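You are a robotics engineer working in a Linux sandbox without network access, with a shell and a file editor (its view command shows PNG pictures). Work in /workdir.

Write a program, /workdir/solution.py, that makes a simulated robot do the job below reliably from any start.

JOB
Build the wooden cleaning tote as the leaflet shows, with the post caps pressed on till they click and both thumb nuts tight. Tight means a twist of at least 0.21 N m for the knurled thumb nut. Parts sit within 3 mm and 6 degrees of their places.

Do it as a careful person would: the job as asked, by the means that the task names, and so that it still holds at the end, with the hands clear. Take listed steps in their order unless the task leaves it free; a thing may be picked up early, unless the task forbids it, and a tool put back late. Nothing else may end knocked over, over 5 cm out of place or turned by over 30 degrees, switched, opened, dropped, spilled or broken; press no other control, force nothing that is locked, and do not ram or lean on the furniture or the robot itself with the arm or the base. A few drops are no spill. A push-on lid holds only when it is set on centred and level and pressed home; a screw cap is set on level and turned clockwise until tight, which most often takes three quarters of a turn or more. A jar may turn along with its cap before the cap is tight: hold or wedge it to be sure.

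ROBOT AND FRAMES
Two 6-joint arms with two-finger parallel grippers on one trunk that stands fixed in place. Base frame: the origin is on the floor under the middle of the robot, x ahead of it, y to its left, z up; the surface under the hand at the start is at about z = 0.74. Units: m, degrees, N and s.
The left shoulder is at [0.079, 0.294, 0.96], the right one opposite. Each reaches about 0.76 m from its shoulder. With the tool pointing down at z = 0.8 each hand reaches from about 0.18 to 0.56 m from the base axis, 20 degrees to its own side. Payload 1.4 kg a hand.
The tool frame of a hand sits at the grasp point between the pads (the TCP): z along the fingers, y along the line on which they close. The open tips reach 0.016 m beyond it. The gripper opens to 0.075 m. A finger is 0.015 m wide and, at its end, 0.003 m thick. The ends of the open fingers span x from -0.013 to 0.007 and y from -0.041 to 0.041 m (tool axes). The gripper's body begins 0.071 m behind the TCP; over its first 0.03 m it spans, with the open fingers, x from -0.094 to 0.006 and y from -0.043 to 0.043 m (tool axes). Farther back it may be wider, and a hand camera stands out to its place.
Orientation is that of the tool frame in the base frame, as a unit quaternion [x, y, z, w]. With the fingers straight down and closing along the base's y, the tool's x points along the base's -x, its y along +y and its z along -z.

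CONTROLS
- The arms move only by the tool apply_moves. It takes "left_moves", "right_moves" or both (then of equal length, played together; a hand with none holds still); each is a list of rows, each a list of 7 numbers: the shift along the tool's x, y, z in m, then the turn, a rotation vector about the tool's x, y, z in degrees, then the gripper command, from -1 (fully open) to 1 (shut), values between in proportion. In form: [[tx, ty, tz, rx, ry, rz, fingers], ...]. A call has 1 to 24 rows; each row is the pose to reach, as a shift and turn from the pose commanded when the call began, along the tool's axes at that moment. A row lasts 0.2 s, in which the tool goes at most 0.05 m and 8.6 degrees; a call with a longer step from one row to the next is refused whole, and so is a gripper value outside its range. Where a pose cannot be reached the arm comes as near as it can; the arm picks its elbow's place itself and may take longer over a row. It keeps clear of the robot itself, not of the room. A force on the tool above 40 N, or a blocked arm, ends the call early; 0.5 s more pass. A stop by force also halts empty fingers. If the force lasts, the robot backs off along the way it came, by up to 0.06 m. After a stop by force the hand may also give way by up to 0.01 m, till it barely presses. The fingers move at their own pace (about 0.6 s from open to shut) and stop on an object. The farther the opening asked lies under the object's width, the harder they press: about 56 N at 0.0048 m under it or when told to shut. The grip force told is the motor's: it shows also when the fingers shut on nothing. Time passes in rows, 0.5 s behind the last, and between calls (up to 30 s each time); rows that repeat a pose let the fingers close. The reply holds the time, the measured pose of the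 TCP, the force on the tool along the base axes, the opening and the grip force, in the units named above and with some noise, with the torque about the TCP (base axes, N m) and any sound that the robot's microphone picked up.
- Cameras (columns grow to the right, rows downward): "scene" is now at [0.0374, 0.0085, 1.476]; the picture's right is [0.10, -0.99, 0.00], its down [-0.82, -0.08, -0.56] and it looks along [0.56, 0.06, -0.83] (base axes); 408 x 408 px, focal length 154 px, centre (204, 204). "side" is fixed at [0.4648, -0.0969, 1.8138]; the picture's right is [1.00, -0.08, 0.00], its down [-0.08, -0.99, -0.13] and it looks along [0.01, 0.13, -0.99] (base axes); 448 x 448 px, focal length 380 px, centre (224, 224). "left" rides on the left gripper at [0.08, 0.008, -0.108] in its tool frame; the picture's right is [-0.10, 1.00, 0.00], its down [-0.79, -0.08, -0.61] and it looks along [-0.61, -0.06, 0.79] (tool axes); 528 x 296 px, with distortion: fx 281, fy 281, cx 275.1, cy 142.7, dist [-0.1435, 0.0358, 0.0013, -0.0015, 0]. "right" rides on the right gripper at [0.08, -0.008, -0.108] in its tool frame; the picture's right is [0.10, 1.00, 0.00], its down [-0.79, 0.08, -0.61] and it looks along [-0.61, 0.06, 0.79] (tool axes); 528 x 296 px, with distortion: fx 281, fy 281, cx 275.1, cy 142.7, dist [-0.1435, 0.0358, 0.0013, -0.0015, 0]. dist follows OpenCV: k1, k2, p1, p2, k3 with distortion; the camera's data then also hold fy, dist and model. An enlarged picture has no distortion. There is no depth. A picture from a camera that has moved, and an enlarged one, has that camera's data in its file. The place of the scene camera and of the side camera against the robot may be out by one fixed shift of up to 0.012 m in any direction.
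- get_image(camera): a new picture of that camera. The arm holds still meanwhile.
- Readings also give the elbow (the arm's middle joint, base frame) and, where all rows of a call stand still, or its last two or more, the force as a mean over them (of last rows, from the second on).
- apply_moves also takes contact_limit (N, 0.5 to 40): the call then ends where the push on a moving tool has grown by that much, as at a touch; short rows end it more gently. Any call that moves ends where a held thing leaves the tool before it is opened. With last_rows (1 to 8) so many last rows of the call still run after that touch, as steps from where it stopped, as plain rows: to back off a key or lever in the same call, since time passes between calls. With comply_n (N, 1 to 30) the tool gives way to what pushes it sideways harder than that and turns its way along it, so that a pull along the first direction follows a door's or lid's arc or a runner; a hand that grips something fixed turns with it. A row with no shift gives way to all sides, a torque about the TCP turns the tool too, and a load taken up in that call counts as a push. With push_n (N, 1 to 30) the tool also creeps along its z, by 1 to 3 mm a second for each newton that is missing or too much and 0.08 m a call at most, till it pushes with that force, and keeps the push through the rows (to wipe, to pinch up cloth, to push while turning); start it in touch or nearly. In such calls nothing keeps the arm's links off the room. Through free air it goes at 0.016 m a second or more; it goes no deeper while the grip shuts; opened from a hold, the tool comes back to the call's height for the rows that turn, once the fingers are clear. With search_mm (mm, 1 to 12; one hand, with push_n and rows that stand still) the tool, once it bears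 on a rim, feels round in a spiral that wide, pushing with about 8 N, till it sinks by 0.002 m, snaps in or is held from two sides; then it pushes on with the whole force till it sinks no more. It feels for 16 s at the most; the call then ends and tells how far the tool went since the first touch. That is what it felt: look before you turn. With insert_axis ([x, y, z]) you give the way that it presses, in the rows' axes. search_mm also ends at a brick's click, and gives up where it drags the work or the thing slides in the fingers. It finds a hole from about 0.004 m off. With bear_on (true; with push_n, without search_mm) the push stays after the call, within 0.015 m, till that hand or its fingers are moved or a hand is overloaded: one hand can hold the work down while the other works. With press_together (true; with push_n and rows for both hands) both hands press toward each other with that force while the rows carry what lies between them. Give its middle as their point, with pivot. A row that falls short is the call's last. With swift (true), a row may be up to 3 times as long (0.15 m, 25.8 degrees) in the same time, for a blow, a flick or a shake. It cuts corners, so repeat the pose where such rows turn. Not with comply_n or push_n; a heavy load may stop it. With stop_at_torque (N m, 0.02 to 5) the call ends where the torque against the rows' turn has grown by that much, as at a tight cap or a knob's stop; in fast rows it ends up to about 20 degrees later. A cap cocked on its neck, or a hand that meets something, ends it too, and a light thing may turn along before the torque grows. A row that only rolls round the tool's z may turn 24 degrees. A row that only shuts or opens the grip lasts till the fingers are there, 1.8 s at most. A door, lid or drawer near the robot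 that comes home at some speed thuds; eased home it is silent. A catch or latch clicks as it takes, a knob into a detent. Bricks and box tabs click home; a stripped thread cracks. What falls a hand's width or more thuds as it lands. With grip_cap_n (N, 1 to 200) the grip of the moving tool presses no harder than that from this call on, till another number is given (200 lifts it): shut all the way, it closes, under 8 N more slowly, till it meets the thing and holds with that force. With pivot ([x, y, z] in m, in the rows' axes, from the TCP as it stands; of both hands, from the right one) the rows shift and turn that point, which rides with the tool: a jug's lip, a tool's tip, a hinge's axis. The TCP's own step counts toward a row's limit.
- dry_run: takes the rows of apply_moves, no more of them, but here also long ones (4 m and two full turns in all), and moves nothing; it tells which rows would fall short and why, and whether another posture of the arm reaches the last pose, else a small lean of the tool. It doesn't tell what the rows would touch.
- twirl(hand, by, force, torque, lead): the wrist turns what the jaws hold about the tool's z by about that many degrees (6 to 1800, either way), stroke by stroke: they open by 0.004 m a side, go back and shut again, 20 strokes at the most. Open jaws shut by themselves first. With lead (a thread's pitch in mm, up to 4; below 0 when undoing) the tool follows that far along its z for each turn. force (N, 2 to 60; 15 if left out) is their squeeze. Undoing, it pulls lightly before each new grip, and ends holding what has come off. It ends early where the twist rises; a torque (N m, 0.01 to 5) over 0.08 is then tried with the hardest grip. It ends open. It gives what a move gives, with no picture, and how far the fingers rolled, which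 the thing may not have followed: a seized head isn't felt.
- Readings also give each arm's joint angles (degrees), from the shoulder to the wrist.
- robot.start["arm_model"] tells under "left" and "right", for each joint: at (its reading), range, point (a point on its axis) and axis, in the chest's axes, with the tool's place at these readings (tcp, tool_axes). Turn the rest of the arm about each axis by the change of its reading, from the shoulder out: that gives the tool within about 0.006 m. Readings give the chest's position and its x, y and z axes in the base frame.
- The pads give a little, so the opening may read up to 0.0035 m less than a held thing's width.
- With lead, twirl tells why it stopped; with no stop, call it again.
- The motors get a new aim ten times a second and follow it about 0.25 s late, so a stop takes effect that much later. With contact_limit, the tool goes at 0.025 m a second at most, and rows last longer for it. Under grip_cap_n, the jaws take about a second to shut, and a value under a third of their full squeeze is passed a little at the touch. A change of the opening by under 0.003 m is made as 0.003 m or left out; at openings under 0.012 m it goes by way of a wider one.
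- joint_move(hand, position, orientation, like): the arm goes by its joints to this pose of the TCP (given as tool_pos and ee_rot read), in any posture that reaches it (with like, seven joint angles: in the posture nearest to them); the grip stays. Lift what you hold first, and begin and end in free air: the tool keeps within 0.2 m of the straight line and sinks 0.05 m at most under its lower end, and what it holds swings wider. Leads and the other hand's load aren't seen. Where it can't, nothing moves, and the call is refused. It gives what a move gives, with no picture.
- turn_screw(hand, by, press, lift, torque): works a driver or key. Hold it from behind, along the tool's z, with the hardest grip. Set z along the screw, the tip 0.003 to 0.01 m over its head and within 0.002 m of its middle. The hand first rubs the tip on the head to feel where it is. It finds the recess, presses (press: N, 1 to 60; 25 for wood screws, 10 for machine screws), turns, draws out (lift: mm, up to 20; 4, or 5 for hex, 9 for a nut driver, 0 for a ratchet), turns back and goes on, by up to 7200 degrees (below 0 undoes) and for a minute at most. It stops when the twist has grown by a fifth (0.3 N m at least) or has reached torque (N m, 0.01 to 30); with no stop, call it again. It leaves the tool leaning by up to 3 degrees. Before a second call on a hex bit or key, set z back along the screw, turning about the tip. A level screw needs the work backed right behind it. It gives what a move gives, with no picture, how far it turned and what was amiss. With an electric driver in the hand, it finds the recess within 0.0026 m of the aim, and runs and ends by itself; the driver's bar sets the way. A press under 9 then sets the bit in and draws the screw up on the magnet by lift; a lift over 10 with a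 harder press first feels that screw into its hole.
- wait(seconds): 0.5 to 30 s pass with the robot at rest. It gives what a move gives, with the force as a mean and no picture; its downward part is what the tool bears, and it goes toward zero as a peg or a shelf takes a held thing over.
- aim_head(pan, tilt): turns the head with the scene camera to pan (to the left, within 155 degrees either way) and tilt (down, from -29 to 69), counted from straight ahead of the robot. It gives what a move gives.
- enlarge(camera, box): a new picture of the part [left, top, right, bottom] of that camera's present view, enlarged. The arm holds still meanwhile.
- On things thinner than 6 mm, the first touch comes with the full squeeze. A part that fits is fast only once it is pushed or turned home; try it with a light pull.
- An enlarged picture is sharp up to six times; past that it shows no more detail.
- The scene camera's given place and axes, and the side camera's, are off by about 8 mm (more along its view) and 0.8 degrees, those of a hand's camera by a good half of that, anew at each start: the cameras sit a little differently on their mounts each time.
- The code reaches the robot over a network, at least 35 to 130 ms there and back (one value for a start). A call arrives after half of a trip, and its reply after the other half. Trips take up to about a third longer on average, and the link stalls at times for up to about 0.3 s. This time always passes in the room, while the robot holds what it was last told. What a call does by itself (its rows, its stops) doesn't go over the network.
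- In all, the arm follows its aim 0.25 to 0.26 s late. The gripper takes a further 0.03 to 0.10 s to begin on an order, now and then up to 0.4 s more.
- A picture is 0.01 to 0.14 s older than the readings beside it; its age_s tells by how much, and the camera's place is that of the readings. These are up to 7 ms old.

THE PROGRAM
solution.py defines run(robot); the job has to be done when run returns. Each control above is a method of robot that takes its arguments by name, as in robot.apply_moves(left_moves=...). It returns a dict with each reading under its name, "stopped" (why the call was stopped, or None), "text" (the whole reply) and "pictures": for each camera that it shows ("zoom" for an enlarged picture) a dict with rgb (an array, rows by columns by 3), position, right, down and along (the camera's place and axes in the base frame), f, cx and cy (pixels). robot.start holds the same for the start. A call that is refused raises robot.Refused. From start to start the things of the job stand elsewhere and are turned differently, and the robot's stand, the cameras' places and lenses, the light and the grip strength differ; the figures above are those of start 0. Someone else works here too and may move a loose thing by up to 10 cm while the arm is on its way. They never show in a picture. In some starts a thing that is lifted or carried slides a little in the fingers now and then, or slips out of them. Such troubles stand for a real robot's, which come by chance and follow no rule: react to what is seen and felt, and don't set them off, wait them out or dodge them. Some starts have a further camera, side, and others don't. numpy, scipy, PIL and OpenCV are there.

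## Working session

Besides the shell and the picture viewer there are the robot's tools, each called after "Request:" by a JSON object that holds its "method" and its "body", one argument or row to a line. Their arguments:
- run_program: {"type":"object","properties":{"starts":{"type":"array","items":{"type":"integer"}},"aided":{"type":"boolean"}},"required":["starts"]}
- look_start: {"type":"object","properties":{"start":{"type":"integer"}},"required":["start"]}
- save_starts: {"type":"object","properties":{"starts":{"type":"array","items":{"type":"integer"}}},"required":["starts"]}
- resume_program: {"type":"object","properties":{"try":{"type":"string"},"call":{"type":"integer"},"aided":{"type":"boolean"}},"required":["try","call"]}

Start 0 reads:
t: 0.0
left_tool_pos: [0.3332, 0.2044, 0.9688]
left_ee_rot: [0.0, 1.0, 0.004, -0.012]
left_ft_force: [0.0, -0.1, 1.1]
left_torque: [0.01, -0.01, 0.0]
left_finger_gap: 0.075
left_grip_force: 0.1
left_joint angles: [16.8, 14.4, 0.0, 91.1, 76.0, 90.0, 16.8]
left_elbow: [0.1421, 0.275, 1.2158]
right_tool_pos: [0.3202, -0.094, 0.9681]
right_ee_rot: [-0.001, 1.0, 0.005, 0.001]
right_ft_force: [0.2, -0.4, -0.5]
right_torque: [-0.01, 0.0, -0.02]
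right_finger_gap: 0.075
right_grip_force: 0.0
right_joint angles: [33.9, 20.7, 0.0, 82.7, 76.2, 89.6, 33.8]
right_elbow: [0.1541, -0.237, 1.2068]
chest position: [0.0001, 0.0001, 0.9601]
chest axes: [[1.0, 0.0, 0.0], [0.0, 1.0, 0.0], [0.0, 0.0, 1.0]]
head pan, tilt: [5.8, 55.8]
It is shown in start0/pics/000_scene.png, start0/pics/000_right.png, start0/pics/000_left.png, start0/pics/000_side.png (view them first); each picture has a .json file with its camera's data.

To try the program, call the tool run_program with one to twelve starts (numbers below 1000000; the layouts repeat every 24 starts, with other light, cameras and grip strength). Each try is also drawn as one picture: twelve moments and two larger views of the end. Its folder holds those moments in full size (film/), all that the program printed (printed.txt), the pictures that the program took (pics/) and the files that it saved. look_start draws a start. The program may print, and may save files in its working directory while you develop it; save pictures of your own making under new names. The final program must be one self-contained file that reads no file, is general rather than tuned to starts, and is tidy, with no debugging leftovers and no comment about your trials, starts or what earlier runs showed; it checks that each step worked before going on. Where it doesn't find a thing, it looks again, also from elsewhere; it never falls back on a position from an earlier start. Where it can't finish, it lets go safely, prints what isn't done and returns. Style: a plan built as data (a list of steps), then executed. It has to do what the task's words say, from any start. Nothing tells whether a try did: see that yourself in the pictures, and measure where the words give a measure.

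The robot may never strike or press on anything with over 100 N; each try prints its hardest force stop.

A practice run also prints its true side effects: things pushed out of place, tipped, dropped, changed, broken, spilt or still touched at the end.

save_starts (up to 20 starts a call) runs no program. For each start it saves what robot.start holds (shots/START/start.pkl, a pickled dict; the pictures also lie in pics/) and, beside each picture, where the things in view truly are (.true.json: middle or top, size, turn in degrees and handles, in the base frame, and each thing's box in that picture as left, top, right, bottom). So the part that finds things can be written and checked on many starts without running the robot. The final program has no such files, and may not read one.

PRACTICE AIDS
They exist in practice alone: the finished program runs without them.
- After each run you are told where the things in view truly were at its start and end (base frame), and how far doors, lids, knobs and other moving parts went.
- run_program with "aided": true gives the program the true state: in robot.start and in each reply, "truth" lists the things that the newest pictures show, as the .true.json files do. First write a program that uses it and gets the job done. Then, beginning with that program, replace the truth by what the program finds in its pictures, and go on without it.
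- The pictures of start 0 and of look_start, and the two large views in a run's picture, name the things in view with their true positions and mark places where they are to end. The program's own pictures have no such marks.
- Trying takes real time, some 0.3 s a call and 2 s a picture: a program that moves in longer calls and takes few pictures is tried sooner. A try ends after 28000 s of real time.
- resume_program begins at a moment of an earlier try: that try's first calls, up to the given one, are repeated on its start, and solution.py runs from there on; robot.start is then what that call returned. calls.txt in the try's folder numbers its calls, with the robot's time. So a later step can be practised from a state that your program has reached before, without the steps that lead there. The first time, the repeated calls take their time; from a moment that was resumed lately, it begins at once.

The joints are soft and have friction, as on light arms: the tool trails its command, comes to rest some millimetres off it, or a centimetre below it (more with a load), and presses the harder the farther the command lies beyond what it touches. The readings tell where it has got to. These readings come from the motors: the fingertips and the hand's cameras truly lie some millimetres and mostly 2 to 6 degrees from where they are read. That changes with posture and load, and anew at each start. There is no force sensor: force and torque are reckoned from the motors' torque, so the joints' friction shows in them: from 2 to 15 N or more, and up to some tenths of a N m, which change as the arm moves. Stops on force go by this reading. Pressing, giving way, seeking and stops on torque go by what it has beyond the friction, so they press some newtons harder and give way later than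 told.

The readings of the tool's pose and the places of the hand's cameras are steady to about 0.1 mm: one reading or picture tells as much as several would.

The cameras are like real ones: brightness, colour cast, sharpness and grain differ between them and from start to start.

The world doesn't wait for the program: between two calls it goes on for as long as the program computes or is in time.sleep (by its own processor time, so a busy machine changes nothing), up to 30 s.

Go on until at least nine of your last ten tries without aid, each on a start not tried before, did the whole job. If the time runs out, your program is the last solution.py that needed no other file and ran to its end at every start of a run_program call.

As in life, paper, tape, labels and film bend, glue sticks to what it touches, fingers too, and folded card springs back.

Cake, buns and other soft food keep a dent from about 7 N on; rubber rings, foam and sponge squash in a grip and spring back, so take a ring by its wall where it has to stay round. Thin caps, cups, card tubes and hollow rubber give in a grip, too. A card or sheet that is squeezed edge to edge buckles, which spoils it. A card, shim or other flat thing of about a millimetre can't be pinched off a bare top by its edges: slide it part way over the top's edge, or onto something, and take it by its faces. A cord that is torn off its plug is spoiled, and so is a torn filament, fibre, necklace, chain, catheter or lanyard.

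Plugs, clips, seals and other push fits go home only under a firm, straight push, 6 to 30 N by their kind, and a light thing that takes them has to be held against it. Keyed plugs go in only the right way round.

```bash
cd /workdir; ls -laR . | head -100; nproc; free -g; python3 -V
```

```text
.:
total 16
drwxr-xr-x  4 agent agent 4096 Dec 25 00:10 .
drwxr-xr-x 22 root  root  4096 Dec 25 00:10 ..
drwxr-xr-x  2 agent agent 4096 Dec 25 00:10 pics
drwxr-xr-x  3 agent agent 4096 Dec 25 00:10 start0

./pics:
total 8
drwxr-xr-x 2 agent agent 4096 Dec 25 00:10 .
drwxr-xr-x 4 agent agent 4096 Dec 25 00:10 ..

./start0:
total 12
drwxr-xr-x 3 agent agent 4096 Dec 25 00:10 .
drwxr-xr-x 4 agent agent 4096 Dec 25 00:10 ..
drwxr-xr-x 2 agent agent 4096 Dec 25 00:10 pics

./start0/pics:
total 1044
drwxr-xr-x 2 agent agent   4096 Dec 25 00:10 .
drwxr-xr-x 3 agent agent   4096 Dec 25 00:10 ..
-rw-r--r-- 1 agent agent    275 Jan  1  1970 000_left.json
-rw-r--r-- 1 agent agent 244472 Jan  1  1970 000_left.png
-rw-r--r-- 1 agent agent    277 Jan  1  1970 000_right.json
-rw-r--r-- 1 agent agent 236736 Jan  1  1970 000_right.png
-rw-r--r-- 1 agent agent    195 Jan  1  1970 000_scene.json
-rw-r--r-- 1 agent agent 235654 Jan  1  1970 000_scene.png
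-rw-r--r-- 1 agent agent    198 Jan  1  1970 000_side.json
-rw-r--r-- 1 agent agent 321817 Jan  1  1970 000_side.png
2
               total        used        free      shared  buff/cache   available
Mem:               3           0           3           0           0           3
Swap:              0           0           0
Python 3.13.15
```

View /workdir/start0/pics/000_scene.png

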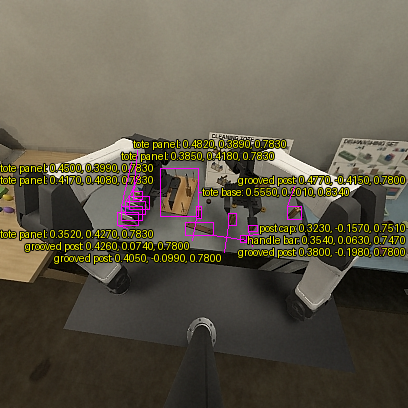

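View /workdir/start0/pics/000_side.png

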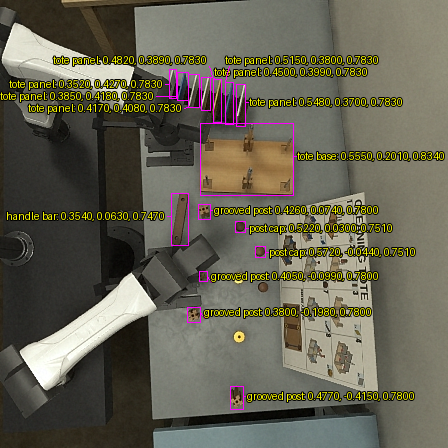

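View /workdir/start0/pics/000_left.png

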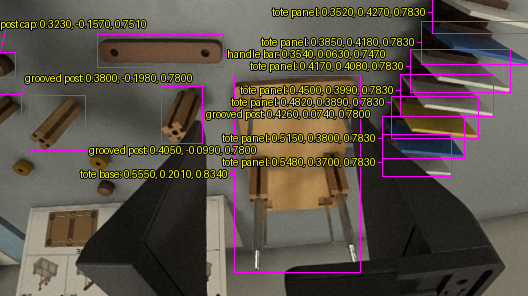

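View /workdir/start0/pics/000_right.png

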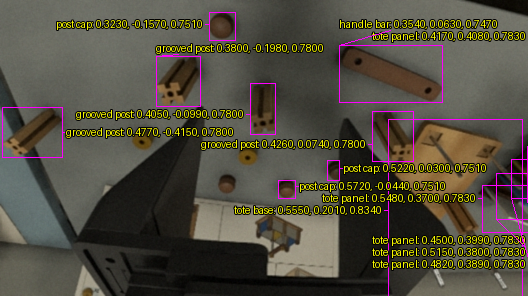

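Request:
{"method": "save_starts", "body": {
  "starts": [0,1,2,3,4,5,6,7,8,9,10,11]
}}

```text
shots/0: start.pkl, pics/000_scene.true.json, pics/000_right.true.json, pics/000_left.true.json, pics/000_side.true.json
shots/1: start.pkl, pics/000_scene.true.json, pics/000_right.true.json, pics/000_left.true.json, pics/000_side.true.json
shots/2: start.pkl, pics/000_scene.true.json, pics/000_right.true.json, pics/000_left.true.json, pics/000_side.true.json
shots/3: start.pkl, pics/000_scene.true.json, pics/000_right.true.json, pics/000_left.true.json, pics/000_side.true.json
shots/4: start.pkl, pics/000_scene.true.json, pics/000_right.true.json, pics/000_left.true.json, pics/000_side.true.json
shots/5: start.pkl, pics/000_scene.true.json, pics/000_right.true.json, pics/000_left.true.json, pics/000_side.true.json
shots/6: start.pkl, pics/000_scene.true.json, pics/000_right.true.json, pics/000_left.true.json, pics/000_side.true.json
shots/7: start.pkl, pics/000_scene.true.json, pics/000_right.true.json, pics/000_left.true.json, pics/000_side.true.json
shots/8: start.pkl, pics/000_scene.true.json, pics/000_right.true.json, pics/000_left.true.json, pics/000_side.true.json
shots/9: start.pkl, pics/000_scene.true.json, pics/000_right.true.json, pics/000_left.true.json, pics/000_side.true.json
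shots/10: start.pkl, pics/000_scene.true.json, pics/000_right.true.json, pics/000_left.true.json, pics/000_side.true.json
shots/11: start.pkl, pics/000_scene.true.json, pics/000_right.true.json, pics/000_left.true.json, pics/000_side.true.json
```

```bash
cd /workdir; cat start0/pics/*.json; pip list 2>/dev/null
```

```text
{"position": [0.2559, 0.2118, 1.0787], "right": [0.0972, 0.9953, 0.0035], "down": [0.802, -0.0803, 0.592], "along": [0.5894, -0.0547, -0.806], "f": 281.0, "cx": 275.1, "cy": 142.7, "fy": 281.0, "dist": [-0.1435, 0.0358, 0.0013, -0.0015, 0], "model": "radial", "age_s": 0.034}{"position": [0.2406, -0.1033, 1.0758], "right": [-0.1005, 0.9949, 0.0084], "down": [0.7855, 0.0742, 0.6144], "along": [0.6106, 0.0683, -0.789], "f": 281.0, "cx": 275.1, "cy": 142.7, "fy": 281.0, "dist": [-0.1435, 0.0358, 0.0013, -0.0015, 0], "model": "radial", "age_s": 0.045}{"position": [0.0374, 0.0085, 1.476], "right": [0.1015, -0.9948, 0.0], "down": [-0.8231, -0.084, -0.5617], "along": [0.5588, 0.057, -0.8274], "f": 153.9, "cx": 204.0, "cy": 204.0, "age_s": 0.042}{"position": [0.4648, -0.0969, 1.8138], "right": [0.9971, -0.0763, 0.0], "down": [-0.0757, -0.9892, -0.1257], "along": [0.0096, 0.1254, -0.9921], "f": 380.1, "cx": 224.0, "cy": 224.0, "age_s": 0.04}
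```

```bash
cd /workdir; ls shots/0 shots/0/pics; cat shots/0/pics/000_side.true.json | python3 -m json.tool --compact | head -c 9000; python3 -c "
import pickle
s=pickle.load(open('shots/0/start.pkl','rb'))
for k,v in s.items():
    if k=='pictures':
        for c,p in v.items(): print(c,{a:(b.shape if hasattr(b,'shape') and a=='rgb' else b) for a,b in p.items()})
    else: print(k,repr(v))
"
```

```text
shots/0:
pics
start.pkl

shots/0/pics:
000_left.json
000_left.png
000_left.true.json
000_right.json
000_right.png
000_right.true.json
000_scene.json
000_scene.png
000_scene.true.json
000_side.json
000_side.png
000_side.true.json
{"time_s":0.0,"things":[{"name":"tote base","centre":[0.555,0.201,0.834],"size":[0.264,0.154,0.189],"yaw":174.0,"tilt":0,"foot_top_z":[0.74,0.929],"box":[200,123,293,195]},{"name":"grooved post","centre":[0.477,-0.415,0.78],"size":[0.024,0.024,0.08],"yaw":-153.0,"tilt":0,"foot_top_z":[0.74,0.82],"box":[230,386,243,409]},{"name":"grooved post","centre":[0.426,0.074,0.78],"size":[0.024,0.024,0.08],"yaw":12.0,"tilt":0,"foot_top_z":[0.74,0.82],"box":[198,204,210,219]},{"name":"grooved post","centre":[0.38,-0.198,0.78],"size":[0.024,0.024,0.08],"yaw":14.0,"tilt":0,"foot_top_z":[0.74,0.82],"box":[187,307,200,322]},{"name":"grooved post","centre":[0.405,-0.099,0.78],"size":[0.024,0.024,0.08],"yaw":-70.0,"tilt":0,"foot_top_z":[0.74,0.82],"box":[199,271,207,281]},{"name":"tote panel","centre":[0.352,0.427,0.783],"size":[0.095,0.004,0.074],"yaw":-106.0,"tilt":0,"foot_top_z":[0.746,0.82],"box":[169,69,176,98]},{"name":"tote panel","centre":[0.417,0.408,0.783],"size":[0.095,0.004,0.074],"yaw":-106.0,"tilt":0,"foot_top_z":[0.746,0.82],"box":[188,74,199,107]},{"name":"tote panel","centre":[0.45,0.399,0.783],"size":[0.095,0.004,0.074],"yaw":-106.0,"tilt":0,"foot_top_z":[0.746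,0.82],"box":[201,77,210,110]},{"name":"tote panel","centre":[0.548,0.37,0.783],"size":[0.095,0.004,0.074],"yaw":-106.0,"tilt":0,"foot_top_z":[0.746,0.82],"box":[236,84,245,126]},{"name":"tote panel","centre":[0.385,0.418,0.783],"size":[0.095,0.004,0.074],"yaw":-106.0,"tilt":0,"foot_top_z":[0.746,0.82],"box":[177,72,188,100]},{"name":"tote panel","centre":[0.515,0.38,0.783],"size":[0.095,0.004,0.074],"yaw":-106.0,"tilt":0,"foot_top_z":[0.746,0.82],"box":[225,82,233,124]},{"name":"tote panel","centre":[0.482,0.389,0.783],"size":[0.095,0.004,0.074],"yaw":-106.0,"tilt":0,"foot_top_z":[0.746,0.82],"box":[213,79,221,122]},{"name":"handle bar","centre":[0.354,0.063,0.747],"size":[0.026,0.148,0.014],"yaw":-12.0,"tilt":0,"foot_top_z":[0.74,0.754],"box":[171,193,188,245]},{"name":"post cap","centre":[0.572,-0.044,0.751],"size":[0.028,0.028,0.022],"yaw":-98.0,"tilt":0,"foot_top_z":[0.74,0.762],"box":[255,246,265,257]},{"name":"post cap","centre":[0.323,-0.157,0.751],"size":[0.028,0.028,0.022],"yaw":132.0,"tilt":0,"foot_top_z":[0.74,0.762]},{"name":"post cap","centre":[0.522,0.03,0.751],"size":[0.028,0.028,0.022],"yaw":-33.0,"tilt":0,"foot_top_z":[0.74,0.762],"box":[235,221,245,232]}]}
stopped None
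text 't: 0.0\nleft_tool_pos: [0.3332, 0.2044, 0.9688]\nleft_ee_rot: [0.0, 1.0, 0.004, -0.012]\nleft_ft_force: [0.0, -0.1, 1.1]\nleft_torque: [0.01, -0.01, 0.0]\nleft_finger_gap: 0.075\nleft_grip_force: 0.1\nleft_joint angles: [16.8, 14.4, 0.0, 91.1, 76.0, 90.0, 16.8]\nleft_elbow: [0.1421, 0.275, 1.2158]\nright_tool_pos: [0.3202, -0.094, 0.9681]\nright_ee_rot: [-0.001, 1.0, 0.005, 0.001]\nright_ft_force: [0.2, -0.4, -0.5]\nright_torque: [-0.01, 0.0, -0.02]\nright_finger_gap: 0.075\nright_grip_force: 0.0\nright_joint angles: [33.9, 20.7, 0.0, 82.7, 76.2, 89.6, 33.8]\nright_elbow: [0.1541, -0.237, 1.2068]\nchest position: [0.0001, 0.0001, 0.9601]\nchest axes: [[1.0, 0.0, 0.0], [0.0, 1.0, 0.0], [0.0, 0.0, 1.0]]\nhead pan, tilt: [5.8, 55.8]'
t 0.0
left_tool_pos [0.3332, 0.2044, 0.9688]
left_ee_rot [0.0, 1.0, 0.004, -0.012]
left_ft_force [0.0, -0.1, 1.1]
left_torque [0.01, -0.01, 0.0]
left_finger_gap 0.075
left_grip_force 0.1
left_joint angles [16.8, 14.4, 0.0, 91.1, 76.0, 90.0, 16.8]
left_elbow [0.1421, 0.275, 1.2158]
right_tool_pos [0.3202, -0.094, 0.9681]
right_ee_rot [-0.001, 1.0, 0.005, 0.001]
right_ft_force [0.2, -0.4, -0.5]
right_torque [-0.01, 0.0, -0.02]
right_finger_gap 0.075
right_grip_force 0.0
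right_joint angles [33.9, 20.7, 0.0, 82.7, 76.2, 89.6, 33.8]
right_elbow [0.1541, -0.237, 1.2068]
chest position [0.0001, 0.0001, 0.9601]
chest axes [[1.0, 0.0, 0.0], [0.0, 1.0, 0.0], [0.0, 0.0, 1.0]]
head pan, tilt [5.8, 55.8]
scene {'position': array([0.0374, 0.0085, 1.476 ]), 'right': array([ 0.1015, -0.9948,  0.    ]), 'down': array([-0.8231, -0.084 , -0.5617]), 'along': array([ 0.5588,  0.057 , -0.8274]), 'f': 153.9, 'cx': 204.0, 'cy': 204.0, 'age_s': 0.042, 'rgb': (408, 408, 3)}
right {'position': array([ 0.2406, -0.1033,  1.0758]), 'right': array([-0.1005,  0.9949,  0.0084]), 'down': array([0.7855, 0.0742, 0.6144]), 'along': array([ 0.6106,  0.0683, -0.789 ]), 'f': 281.0, 'cx': 275.1, 'cy': 142.7, 'fy': 281.0, 'dist': array([-0.1435,  0.0358,  0.0013, -0.0015,  0.    ]), 'model': 'radial', 'age_s': 0.045, 'rgb': (296, 528, 3)}
left {'position': array([0.2559, 0.2118, 1.0787]), 'right': array([0.0972, 0.9953, 0.0035]), 'down': array([ 0.802 , -0.0803,  0.592 ]), 'along': array([ 0.5894, -0.0547, -0.806 ]), 'f': 281.0, 'cx': 275.1, 'cy': 142.7, 'fy': 281.0, 'dist': array([-0.1435,  0.0358,  0.0013, -0.0015,  0.    ]), 'model': 'radial', 'age_s': 0.034, 'rgb': (296, 528, 3)}
side {'position': array([ 0.4648, -0.0969,  1.8138]), 'right': array([ 0.9971, -0.0763,  0.    ]), 'down': array([-0.0757, -0.9892, -0.1257]), 'along': array([ 0.0096,  0.1254, -0.9921]), 'f': 380.1, 'cx': 224.0, 'cy': 224.0, 'age_s': 0.04, 'rgb': (448, 448, 3)}
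arm_model {'left': {'at': [16.76, 14.37, 0.0, 91.15, 75.99, 89.98, 16.76], 'range': [[-148.0, 173.0], [-88.0, 118.0], [0.0, 0.0], [2.0, 175.0], [-88.0, 88.0], [2.0, 178.0], [-118.0, 118.0]], 'point': [[0.06, 0.3, -0.0409], [0.0791, 0.2942, 0.0], [0.0791, 0.2942, 0.0], [0.1419, 0.2753, 0.2557], [0.3833, 0.2026, 0.248], [0.4193, 0.1918, 0.173], [0.3806, 0.2034, 0.1387]], 'axis': [[0.0, 0.0, -1.0], [0.2884, 0.9575, 0.0], [0.0, 0.0, 0.0], [0.2884, 0.9575, 0.0], [0.2884, 0.9575, 0.0], [0.9572, -0.2883, -0.0263], [0.0252, -0.0072, 0.9997]], 'slides': [False, False, False, False, False, False, False], 'tcp': [0.3333, 0.2044, 0.0089], 'tool_axes': [[-0.9997, 0.0, 0.0252], [0.0002, 1.0, 0.0072], [-0.0252, 0.0072, -0.9997]]}, 'right': {'at': [33.92, 20.73, 0.0, 82.68, 76.19, 89.59, 33.8], 'range': [[-148.0, 173.0], [-88.0, 118.0], [0.0, 0.0], [2.0, 175.0], [-88.0, 88.0], [2.0, 178.0], [-118.0, 118.0]], 'point': [[0.06, -0.3, -0.0409], [0.0766, -0.2888, 0.0], [0.0766, -0.2888, 0.0], [0.1541, -0.2367, 0.2469], [0.3634, -0.0959, 0.2484], [0.3967, -0.0736, 0.1747], [0.3639, -0.0953, 0.1391]], 'axis': [[0.0, 0.0, 1.0], [-0.558, 0.8298, 0.0], [0.0, 0.0, 0.0], [-0.558, 0.8298, 0.0], [-0.558, 0.8298, 0.0], [-0.8298, -0.558, -0.0069], [0.0017, 0.0098, -1.0]], 'slides': [False, False, False, False, False, False, False], 'tcp': [0.3202, -0.0941, 0.0081], 'tool_axes': [[-1.0, -0.002, -0.0017], [-0.002, 1.0, 0.0098], [0.0017, 0.0098, -1.0]]}}
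```

```bash
cd /workdir; mkdir -p tmp; cat > mont.py <<'EOF'
import sys, cv2, numpy as np
def mont(files, out, cols=2, scale=1.0, labels=True):
    ims=[]
    for f in files:
        im=cv2.imread(f) if isinstance(f,str) else f
        if im is None: continue
        im=cv2.resize(im,None,fx=scale,fy=scale,interpolation=cv2.INTER_CUBIC if scale>1 else cv2.INTER_AREA)
        if labels and isinstance(f,str): cv2.putText(im,'/'.join(f.split('/')[-3:])[-34:],(2,12),0,0.4,(0,255,255),1)
        ims.append(im)
    h=max(i.shape[0] for i in ims); w=max(i.shape[1] for i in ims)
    rows=(len(ims)+cols-1)//cols
    M=np.zeros((rows*h,cols*w,3),np.uint8)
    for k,i in enumerate(ims):
        r,c=divmod(k,cols); M[r*h:r*h+i.shape[0],c*w:c*w+i.shape[1]]=i
    cv2.imwrite(out,M)
if __name__=='__main__':
    mont(sys.argv[4:],sys.argv[1],int(sys.argv[2]),float(sys.argv[3]))
EOF
python3 - <<'EOF'
import pickle
for i in range(12):
    s=pickle.load(open(f'/workdir/shots/{i}/start.pkl','rb'))
    print(i,list(s['pictures']),s['left_tool_pos'],s['right_tool_pos'],s['head pan, tilt'],s['chest position'],s['pictures']['scene']['position'],s['pictures']['scene']['f'],s['pictures']['left']['f'],s['pictures']['left']['cx'],s['pictures']['left']['cy'])
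EOF
python3 mont.py tmp/a.png 4 1 shots/{0,1,2,3,4,5,6,7,8,9,10,11}/pics/000_scene.png
```

```text
0 ['scene', 'right', 'left', 'side'] [0.3332, 0.2044, 0.9688] [0.3202, -0.094, 0.9681] [5.8, 55.8] [0.0001, 0.0001, 0.9601] [0.0374 0.0085 1.476 ] 153.9 281.0 275.1 142.7
1 ['scene', 'right', 'left', 'side'] [0.2195, 0.5116, 0.9681] [0.2917, -0.4099, 0.9653] [11.2, 60.9] [-0.0001, -0.0, 0.96] [0.029  0.0148 1.4688] 165.5 281.0 275.1 142.7
2 ['scene', 'right', 'left', 'side'] [0.2844, 0.4307, 0.9658] [0.2801, -0.183, 1.0181] [-11.3, 56.3] [0.0002, 0.0001, 0.96] [ 0.0355 -0.0163  1.4753] 178.1 281.0 275.1 142.7
3 ['scene', 'right', 'left', 'side'] [0.315, 0.1125, 0.9684] [0.2436, -0.4868, 1.0197] [-5.2, 55.6] [-0.0, 0.0001, 0.9601] [ 0.0378 -0.0076  1.4764] 169.7 281.0 275.1 142.7
4 ['scene', 'right', 'left', 'side'] [0.2858, 0.4247, 0.9652] [0.3523, -0.1852, 0.967] [2.8, 64.9] [-0.0001, -0.0, 0.9601] [0.0242 0.0034 1.4637] 158.6 281.0 275.1 142.7
5 ['scene', 'right', 'left', 'side'] [0.3239, 0.2668, 0.9666] [0.295, -0.4105, 0.9649] [2.3, 62.3] [0.0, -0.0001, 0.9599] [0.0283 0.0029 1.467 ] 157.1 281.0 275.1 142.7
6 ['scene', 'right', 'left', 'side'] [0.2524, 0.1019, 1.0138] [0.3222, -0.0892, 0.968] [0.7, 64.2] [-0.0, 0.0, 0.9599] [2.5400e-02 9.0000e-04 1.4646e+00] 153.1 281.0 275.1 142.7
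7 ['scene', 'right', 'left', 'side'] [0.2337, 0.4987, 0.9665] [0.2673, -0.0587, 0.9667] [3.2, 59.7] [-0.0001, -0.0001, 0.96] [0.0322 0.0043 1.4705] 189.3 281.0 275.1 142.7
8 ['scene', 'right', 'left', 'side'] [0.3008, 0.1441, 0.9684] [0.2616, -0.0833, 1.009] [-1.9, 61.5] [-0.0, 0.0, 0.96] [ 0.0295 -0.0025  1.4681] 165.7 281.0 275.1 142.7
9 ['scene', 'right', 'left', 'side'] [0.2304, 0.3183, 1.0154] [0.2735, -0.0085, 0.969] [16.6, 62.8] [-0.0, -0.0001, 0.9601] [0.0247 0.021  1.4665] 161.5 281.0 275.1 142.7
10 ['scene', 'right', 'left', 'side'] [0.2128, 0.513, 0.9663] [0.2719, -0.0102, 0.9674] [4.8, 58.1] [0.0, -0.0001, 0.9598] [0.0343 0.0067 1.4727] 210.2 281.0 275.1 142.7
11 ['scene', 'right', 'left', 'side'] [0.2575, 0.096, 1.0211] [0.3426, -0.2001, 0.9685] [-7.9, 61.6] [-0.0001, -0.0002, 0.9601] [ 0.0288 -0.0104  1.468 ] 211.7 281.0 275.1 142.7
```

View /workdir/tmp/a.png

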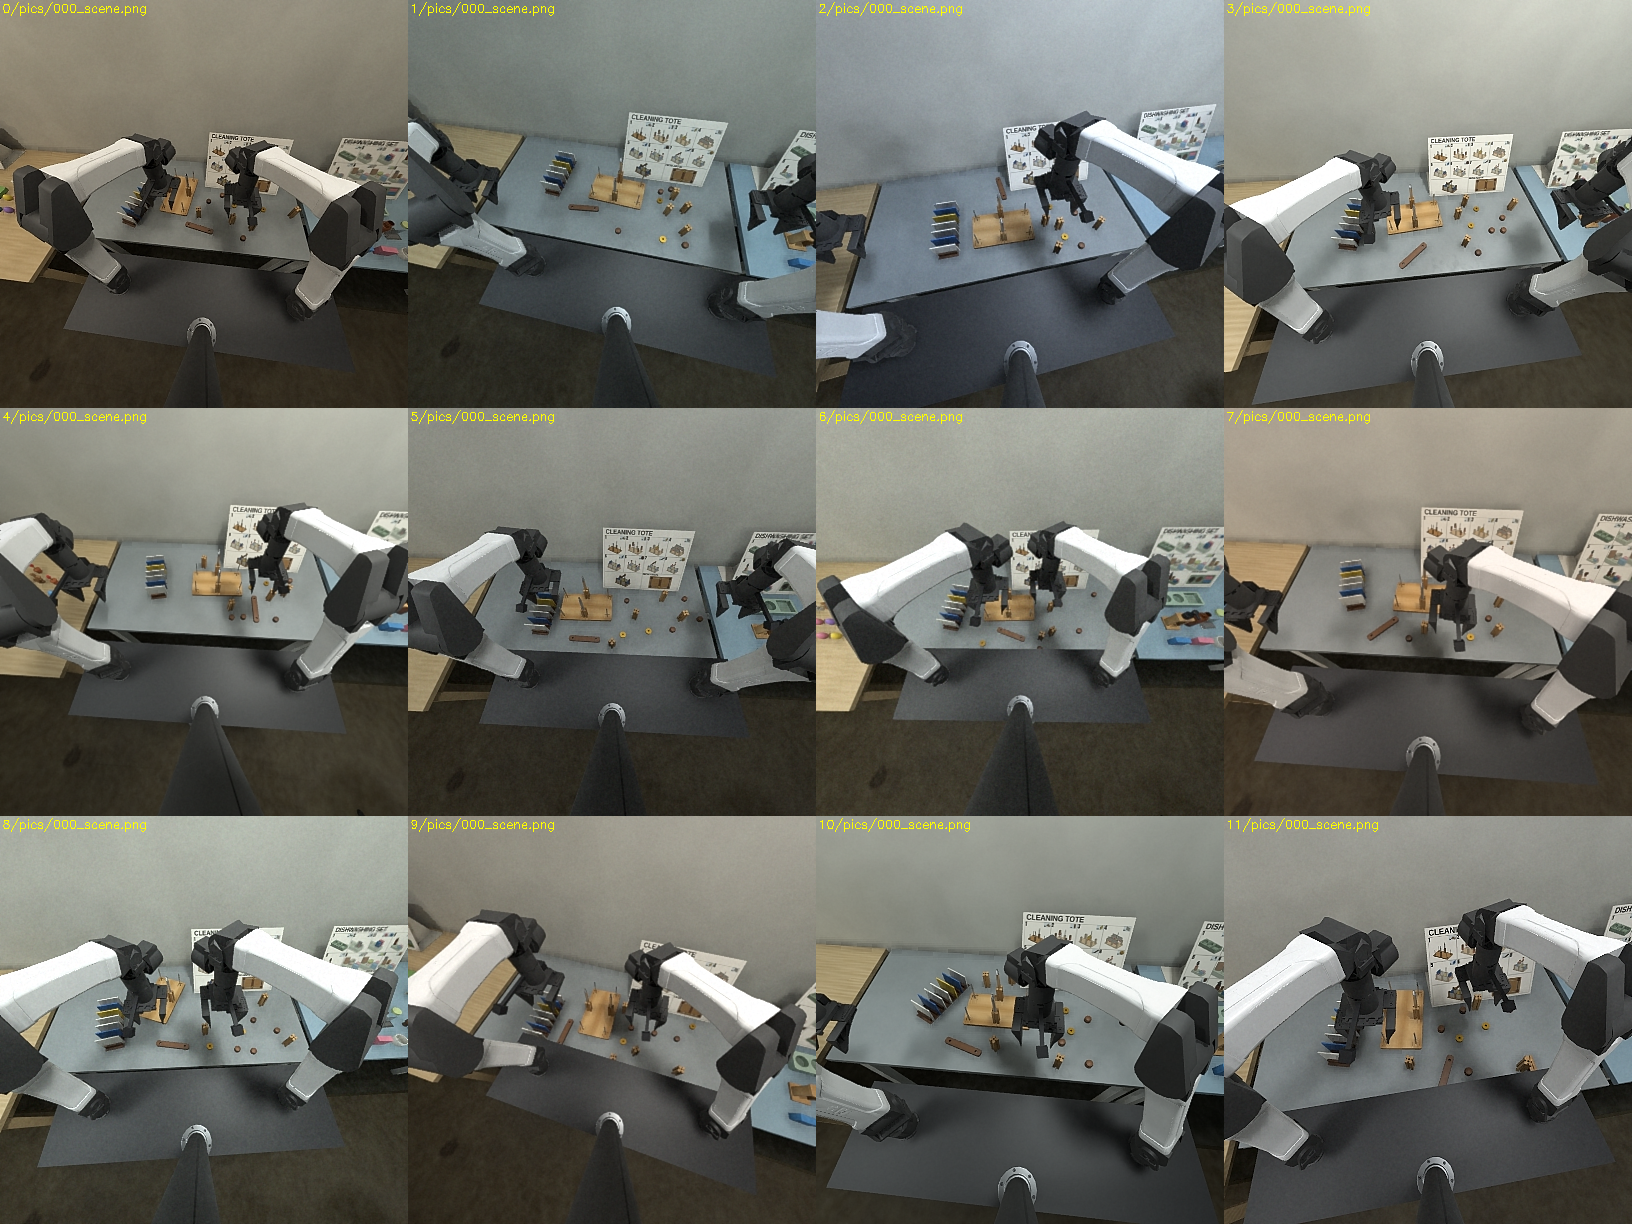

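```bash
cd /workdir; cat > solution.py <<'EOF'
import numpy as np, cv2
def save(name, r, cam='zoom'):
    p=r['pictures'][cam]
    cv2.imwrite(name+'.png', p['rgb'][:,:,::-1])
    print(name, {k:(v.shape if k=='rgb' else v) for k,v in p.items()})
def run(robot):
    print(dir(robot))
    r=robot.enlarge(camera='scene', box=[210,105,330,195]); save('leaf',r)
    print(r['text'])
    r=robot.enlarge(camera='scene', box=[215,110,275,155]); save('leaf1',r)
    r=robot.enlarge(camera='scene', box=[260,110,320,155]); save('leaf2',r)
    r=robot.enlarge(camera='scene', box=[212,145,272,190]); save('leaf3',r)
    r=robot.enlarge(camera='scene', box=[260,145,320,190]); save('leaf4',r)
    r=robot.enlarge(camera='scene', box=[175,150,243,218]); save('base',r)
    r=robot.enlarge(camera='scene', box=[120,140,188,208]); save('rack',r)
    r=robot.enlarge(camera='scene', box=[235,180,303,248]); save('parts',r)
    print(r.get('truth'))
EOF
```

```text
(no output)
```

Request:
{"method": "run_program", "body": {
  "starts": [1],
  "aided": true
}}

```text
start 1: the program ran to its end; ended at 1 s after 8 calls; force stops 0; side effects: none; picture: runs/002_start1/film.png
truly, at the start (base frame, m): tote base middle [0.486, 0.09, 0.834], turned 86.0 degrees; grooved post middle [0.408, -0.159, 0.78], turned 142.0 degrees; grooved post middle [0.432, -0.236, 0.78], turned 118.0 degrees; grooved post middle [0.322, -0.232, 0.78], turned -141.0 degrees; grooved post middle [0.498, -0.184, 0.78], turned 175.0 degrees; tote panel middle [0.423, 0.412, 0.783], turned -95.0 degrees; tote panel middle [0.491, 0.407, 0.783], turned -95.0 degrees; tote panel middle [0.525, 0.404, 0.783], turned -95.0 degrees; tote panel middle [0.627, 0.396, 0.783], turned -95.0 degrees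; tote panel middle [0.457, 0.409, 0.783], turned -95.0 degrees; tote panel middle [0.593, 0.398, 0.783], turned -95.0 degrees; tote panel middle [0.559, 0.401, 0.783], turned -95.0 degrees; handle bar middle [0.36, 0.233, 0.747], turned -174.0 degrees; post cap middle [0.268, -0.244, 0.751], turned 22.0 degrees; post cap middle [0.522, -0.126, 0.751], turned -98.0 degrees; post cap middle [0.546, -0.176, 0.751], turned 121.0 degrees
truly, at the end (base frame, m): tote base middle [0.486, 0.09, 0.834], turned 86.0 degrees; grooved post middle [0.408, -0.159, 0.78], turned 142.0 degrees; grooved post middle [0.432, -0.236, 0.78], turned 118.0 degrees; grooved post middle [0.322, -0.232, 0.78], turned -141.0 degrees; grooved post middle [0.498, -0.184, 0.78], turned 175.0 degrees; tote panel middle [0.423, 0.412, 0.783], turned -95.0 degrees; tote panel middle [0.491, 0.407, 0.783], turned -95.0 degrees; tote panel middle [0.525, 0.404, 0.783], turned -95.0 degrees; tote panel middle [0.627, 0.396, 0.783], turned -95.0 degrees; tote panel middle [0.457, 0.409, 0.783], turned -95.0 degrees; tote panel middle [0.593, 0.398, 0.783], turned -95.0 degrees; tote panel middle [0.559, 0.401, 0.783], turned -95.0 degrees; handle bar middle [0.36, 0.233, 0.747], turned -174.0 degrees; post cap middle [0.268, -0.244, 0.751], turned 22.0 degrees; post cap middle [0.522, -0.126, 0.751], turned -98.0 degrees; post cap middle [0.546, -0.176, 0.751], turned 121.0 degrees
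9 , 0.0148, 1.4688]), 'right': array([ 0.1937, -0.9811,  0.    ]), 'down': array([-0.8576, -0.1693, -0.4857]), 'along': array([ 0.4765,  0.0941, -0.8741]), 'f': 993.2, 'cx': -186.0, 'cy': 144.0, 'age_s': 0.021, 'rgb': (408, 408, 3)}
[{'name': 'tote base', 'centre': [0.486, 0.09, 0.834], 'size': [0.264, 0.154, 0.189], 'yaw': 86.0, 'tilt': 0, 'foot_top_z': [0.74, 0.929]}, {'name': 'grooved post', 'centre': [0.408, -0.159, 0.78], 'size': [0.024, 0.024, 0.08], 'yaw': 142.0, 'tilt': 0, 'foot_top_z': [0.74, 0.82]}, {'name': 'grooved post', 'centre': [0.432, -0.236, 0.78], 'size': [0.024, 0.024, 0.08], 'yaw': 118.0, 'tilt': 0, 'foot_top_z': [0.74, 0.82]}, {'name': 'grooved post', 'centre': [0.322, -0.232, 0.78], 'size': [0.024, 0.024, 0.08], 'yaw': -141.0, 'tilt': 0, 'foot_top_z': [0.74, 0.82]}, {'name': 'grooved post', 'centre': [0.498, -0.184, 0.78], 'size': [0.024, 0.024, 0.08], 'yaw': 175.0, 'tilt': 0, 'foot_top_z': [0.74, 0.82]}, {'name': 'tote panel', 'centre': [0.423, 0.412, 0.783], 'size': [0.095, 0.004, 0.074], 'yaw': -95.0, 'tilt': 0, 'foot_top_z': [0.746, 0.82]}, {'name': 'tote panel', 'centre': [0.491, 0.407, 0.783], 'size': [0.095, 0.004, 0.074], 'yaw': -95.0, 'tilt': 0, 'foot_top_z': [0.746, 0.82]}, {'name': 'tote panel', 'centre': [0.525, 0.404, 0.783], 'size': [0.095, 0.004, 0.074], 'yaw': -95.0, 'tilt': 0, 'foot_top_z': [0.746, 0.82]}, {'name': 'tote panel', 'centre': [0.627, 0.396, 0.783], 'size': [0.095, 0.004, 0.074], 'yaw': -95.0, 'tilt': 0, 'foot_top_z': [0.746, 0.82]}, {'name': 'tote panel', 'centre': [0.457, 0.409, 0.783], 'size': [0.095, 0.004, 0.074], 'yaw': -95.0, 'tilt': 0, 'foot_top_z': [0.746, 0.82]}, {'name': 'tote panel', 'centre': [0.593, 0.398, 0.783], 'size': [0.095, 0.004, 0.074], 'yaw': -95.0, 'tilt': 0, 'foot_top_z': [0.746, 0.82]}, {'name':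 'tote panel', 'centre': [0.559, 0.401, 0.783], 'size': [0.095, 0.004, 0.074], 'yaw': -95.0, 'tilt': 0, 'foot_top_z': [0.746, 0.82]}, {'name': 'handle bar', 'centre': [0.36, 0.233, 0.747], 'size': [0.026, 0.148, 0.014], 'yaw': -174.0, 'tilt': 0, 'foot_top_z': [0.74, 0.754]}, {'name': 'post cap', 'centre': [0.268, -0.244, 0.751], 'size': [0.028, 0.028, 0.022], 'yaw': 22.0, 'tilt': 0, 'foot_top_z': [0.74, 0.762]}, {'name': 'post cap', 'centre': [0.522, -0.126, 0.751], 'size': [0.028, 0.028, 0.022], 'yaw': -98.0, 'tilt': 0, 'foot_top_z': [0.74, 0.762]}, {'name': 'post cap', 'centre': [0.546, -0.176, 0.751], 'size': [0.028, 0.028, 0.022], 'yaw': 121.0, 'tilt': 0, 'foot_top_z': [0.74, 0.762]}]
```

```bash
cd /workdir; ls -R runs | head -50; head -c 2500 runs/002_start1/printed.txt; cat runs/002_start1/calls.txt; python3 mont.py tmp/a.png 2 2 runs/002_start1/leaf{1,2,3,4}.png
```

```text
runs:
002_start1

runs/002_start1:
base.png
calls.txt
film
film.png
leaf.png
leaf1.png
leaf2.png
leaf3.png
leaf4.png
parts.png
pics
printed.txt
rack.png
solution.py

runs/002_start1/film:
00_0s.png
01_0s.png
02_0s.png
03_0s.png
04_0s.png
05_0s.png
06_1s.png
07_1s.png
08_1s.png
09_1s.png
10_1s.png
11_1s.png

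runs/002_start1/pics:
000_left.json
000_left.png
000_right.json
000_right.png
000_scene.json
000_scene.png
000_side.json
000_side.png
001_zoom.json
001_zoom.png
002_zoom.json
002_zoom.png
003_zoom.json
003_zoom.png
004_zoom.json
004_zoom.png
['Refused', '__class__', '__delattr__', '__dict__', '__dir__', '__doc__', '__eq__', '__firstlineno__', '__format__', '__ge__', '__getattr__', '__getattribute__', '__getstate__', '__gt__', '__hash__', '__init__', '__init_subclass__', '__le__', '__lt__', '__module__', '__ne__', '__new__', '__reduce__', '__reduce_ex__', '__repr__', '__setattr__', '__sizeof__', '__static_attributes__', '__str__', '__subclasshook__', '__weakref__', '_answer', '_n', 'start']
leaf {'position': array([0.029 , 0.0148, 1.4688]), 'right': array([ 0.1936, -0.9811,  0.    ]), 'down': array([-0.8576, -0.1693, -0.4857]), 'along': array([ 0.4765,  0.094 , -0.8741]), 'f': 562.8, 'cx': -20.4, 'cy': 387.6, 'age_s': 0.034, 'rgb': (408, 408, 3)}
3.40 times; it has an f, cx and cy of its own
leaf1 {'position': array([0.029 , 0.0148, 1.4688]), 'right': array([ 0.1937, -0.9811,  0.    ]), 'down': array([-0.8576, -0.1693, -0.4857]), 'along': array([ 0.4765,  0.0941, -0.8741]), 'f': 1125.6, 'cx': -74.8, 'cy': 690.2, 'age_s': 0.044, 'rgb': (408, 408, 3)}
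leaf2 {'position': array([0.029 , 0.0148, 1.4688]), 'right': array([ 0.1937, -0.9811,  0.    ]), 'down': array([-0.8576, -0.1693, -0.4857]), 'along': array([ 0.4765,  0.0941, -0.8741]), 'f': 1125.6, 'cx': -380.8, 'cy': 690.2, 'age_s': 0.033, 'rgb': (408, 408, 3)}
leaf3 {'position': array([0.029 , 0.0148, 1.4688]), 'right': array([ 0.1937, -0.9811,  0.    ]), 'down': array([-0.8576, -0.1693, -0.4857]), 'along': array([ 0.4765,  0.0941, -0.8741]), 'f': 1125.6, 'cx': -54.4, 'cy': 452.2, 'age_s': 0.033, 'rgb': (408, 408, 3)}
leaf4 {'position': array([0.029 , 0.0148, 1.4688]), 'right': array([ 0.1937, -0.9811,  0.    ]), 'down': array([-0.8576, -0.1693, -0.4857]), 'along': array([ 0.4765,  0.0941, -0.8741]), 'f': 1125.6, 'cx': -380.8, 'cy': 452.2, 'age_s': 0.042, 'rgb': (408, 408, 3)}
base {'position': array([0.029 , 0.0148, 1.4688]), 'right': array([ 0.1937, -0.9811,  0.    ]), 'down': array([-0.8576, -0.1693, -0.4857]), 'along': array([ 0.4765,  0.0941, -0.8741]), 'f': 993.2, 'cx': 174.0, 'cy': 324.0, 'age_s': 0.032, 'rgb': (408, 408, 3)}
rack {'position': array([0.029 , 0.0148, 1.4688]), 'right': array([ 0.1937, -0.9811,  0.    ]), 'down': array([-0.8576, -0.1693, -0.4857]), 'along': array([ 0.4765,  0.0941, -0.8741]), 'f': 993.2, 'cx': 504.0, 'cy': 384.0, 'age_s': 0.031, 'rgb': (408, 408, 3)}
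parts {'position': array([0.029 , 0.0148, 1.4688]), 'right': array([ 0.1937, -0.9811,  0.    ]), 'down': array([-0.8576, -0.1693, -0.4857]), 'along': array([ 0.1 0.1 s enlarge
2 0.2 s enlarge
3 0.3 s enlarge
4 0.4 s enlarge
5 0.5 s enlarge
6 0.6 s enlarge
7 0.7 s enlarge
8 0.8 s enlarge
```

View /workdir/tmp/a.png

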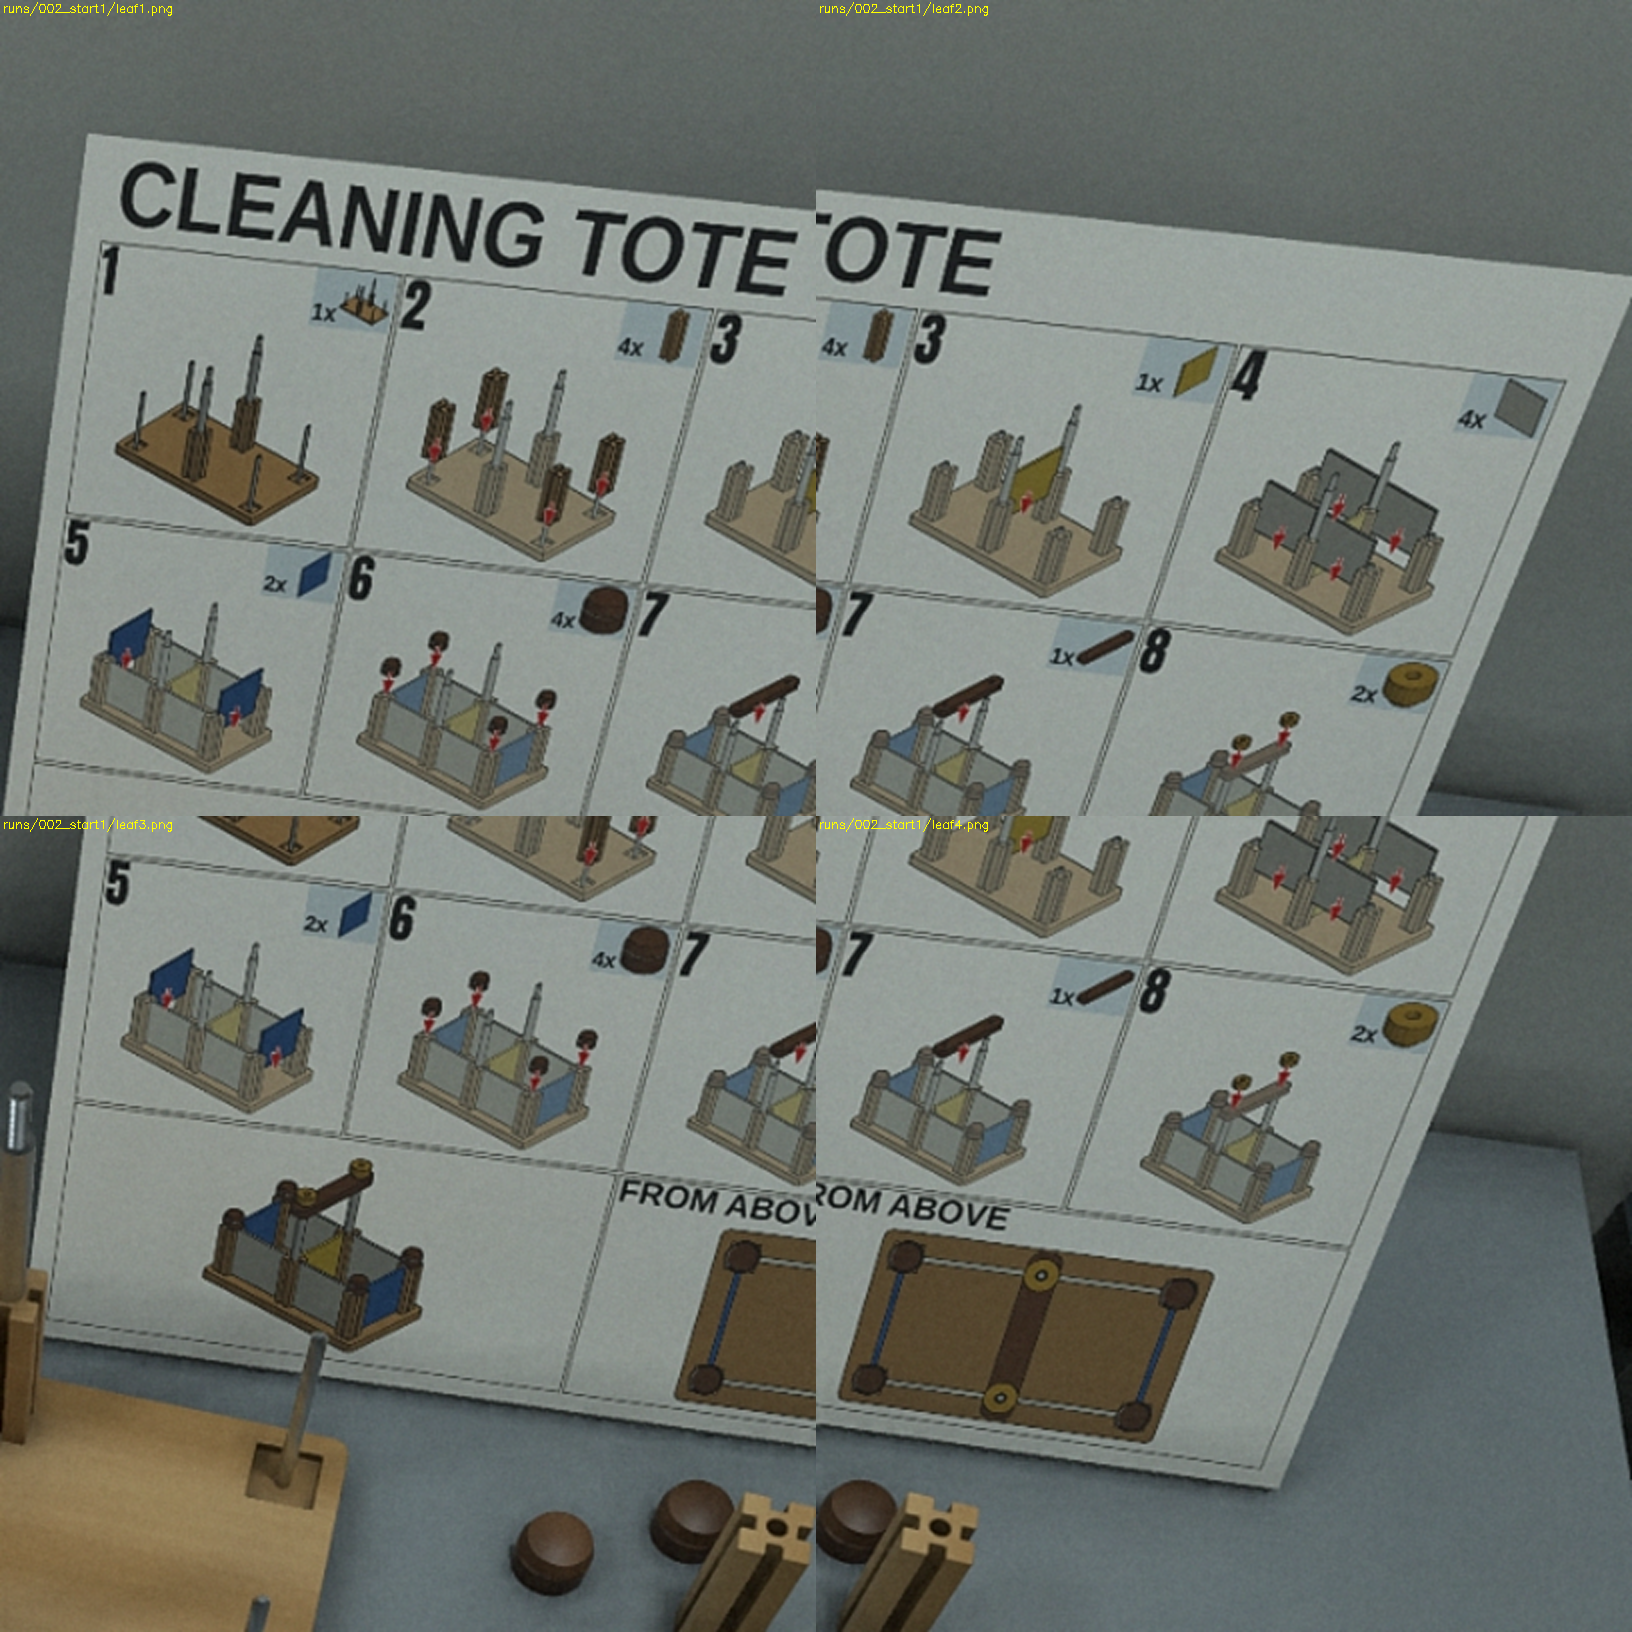

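```bash
cd /workdir; python3 mont.py tmp/a.png 2 2 runs/002_start1/{base,rack,parts,leaf}.png
```

```text
(no output)
```

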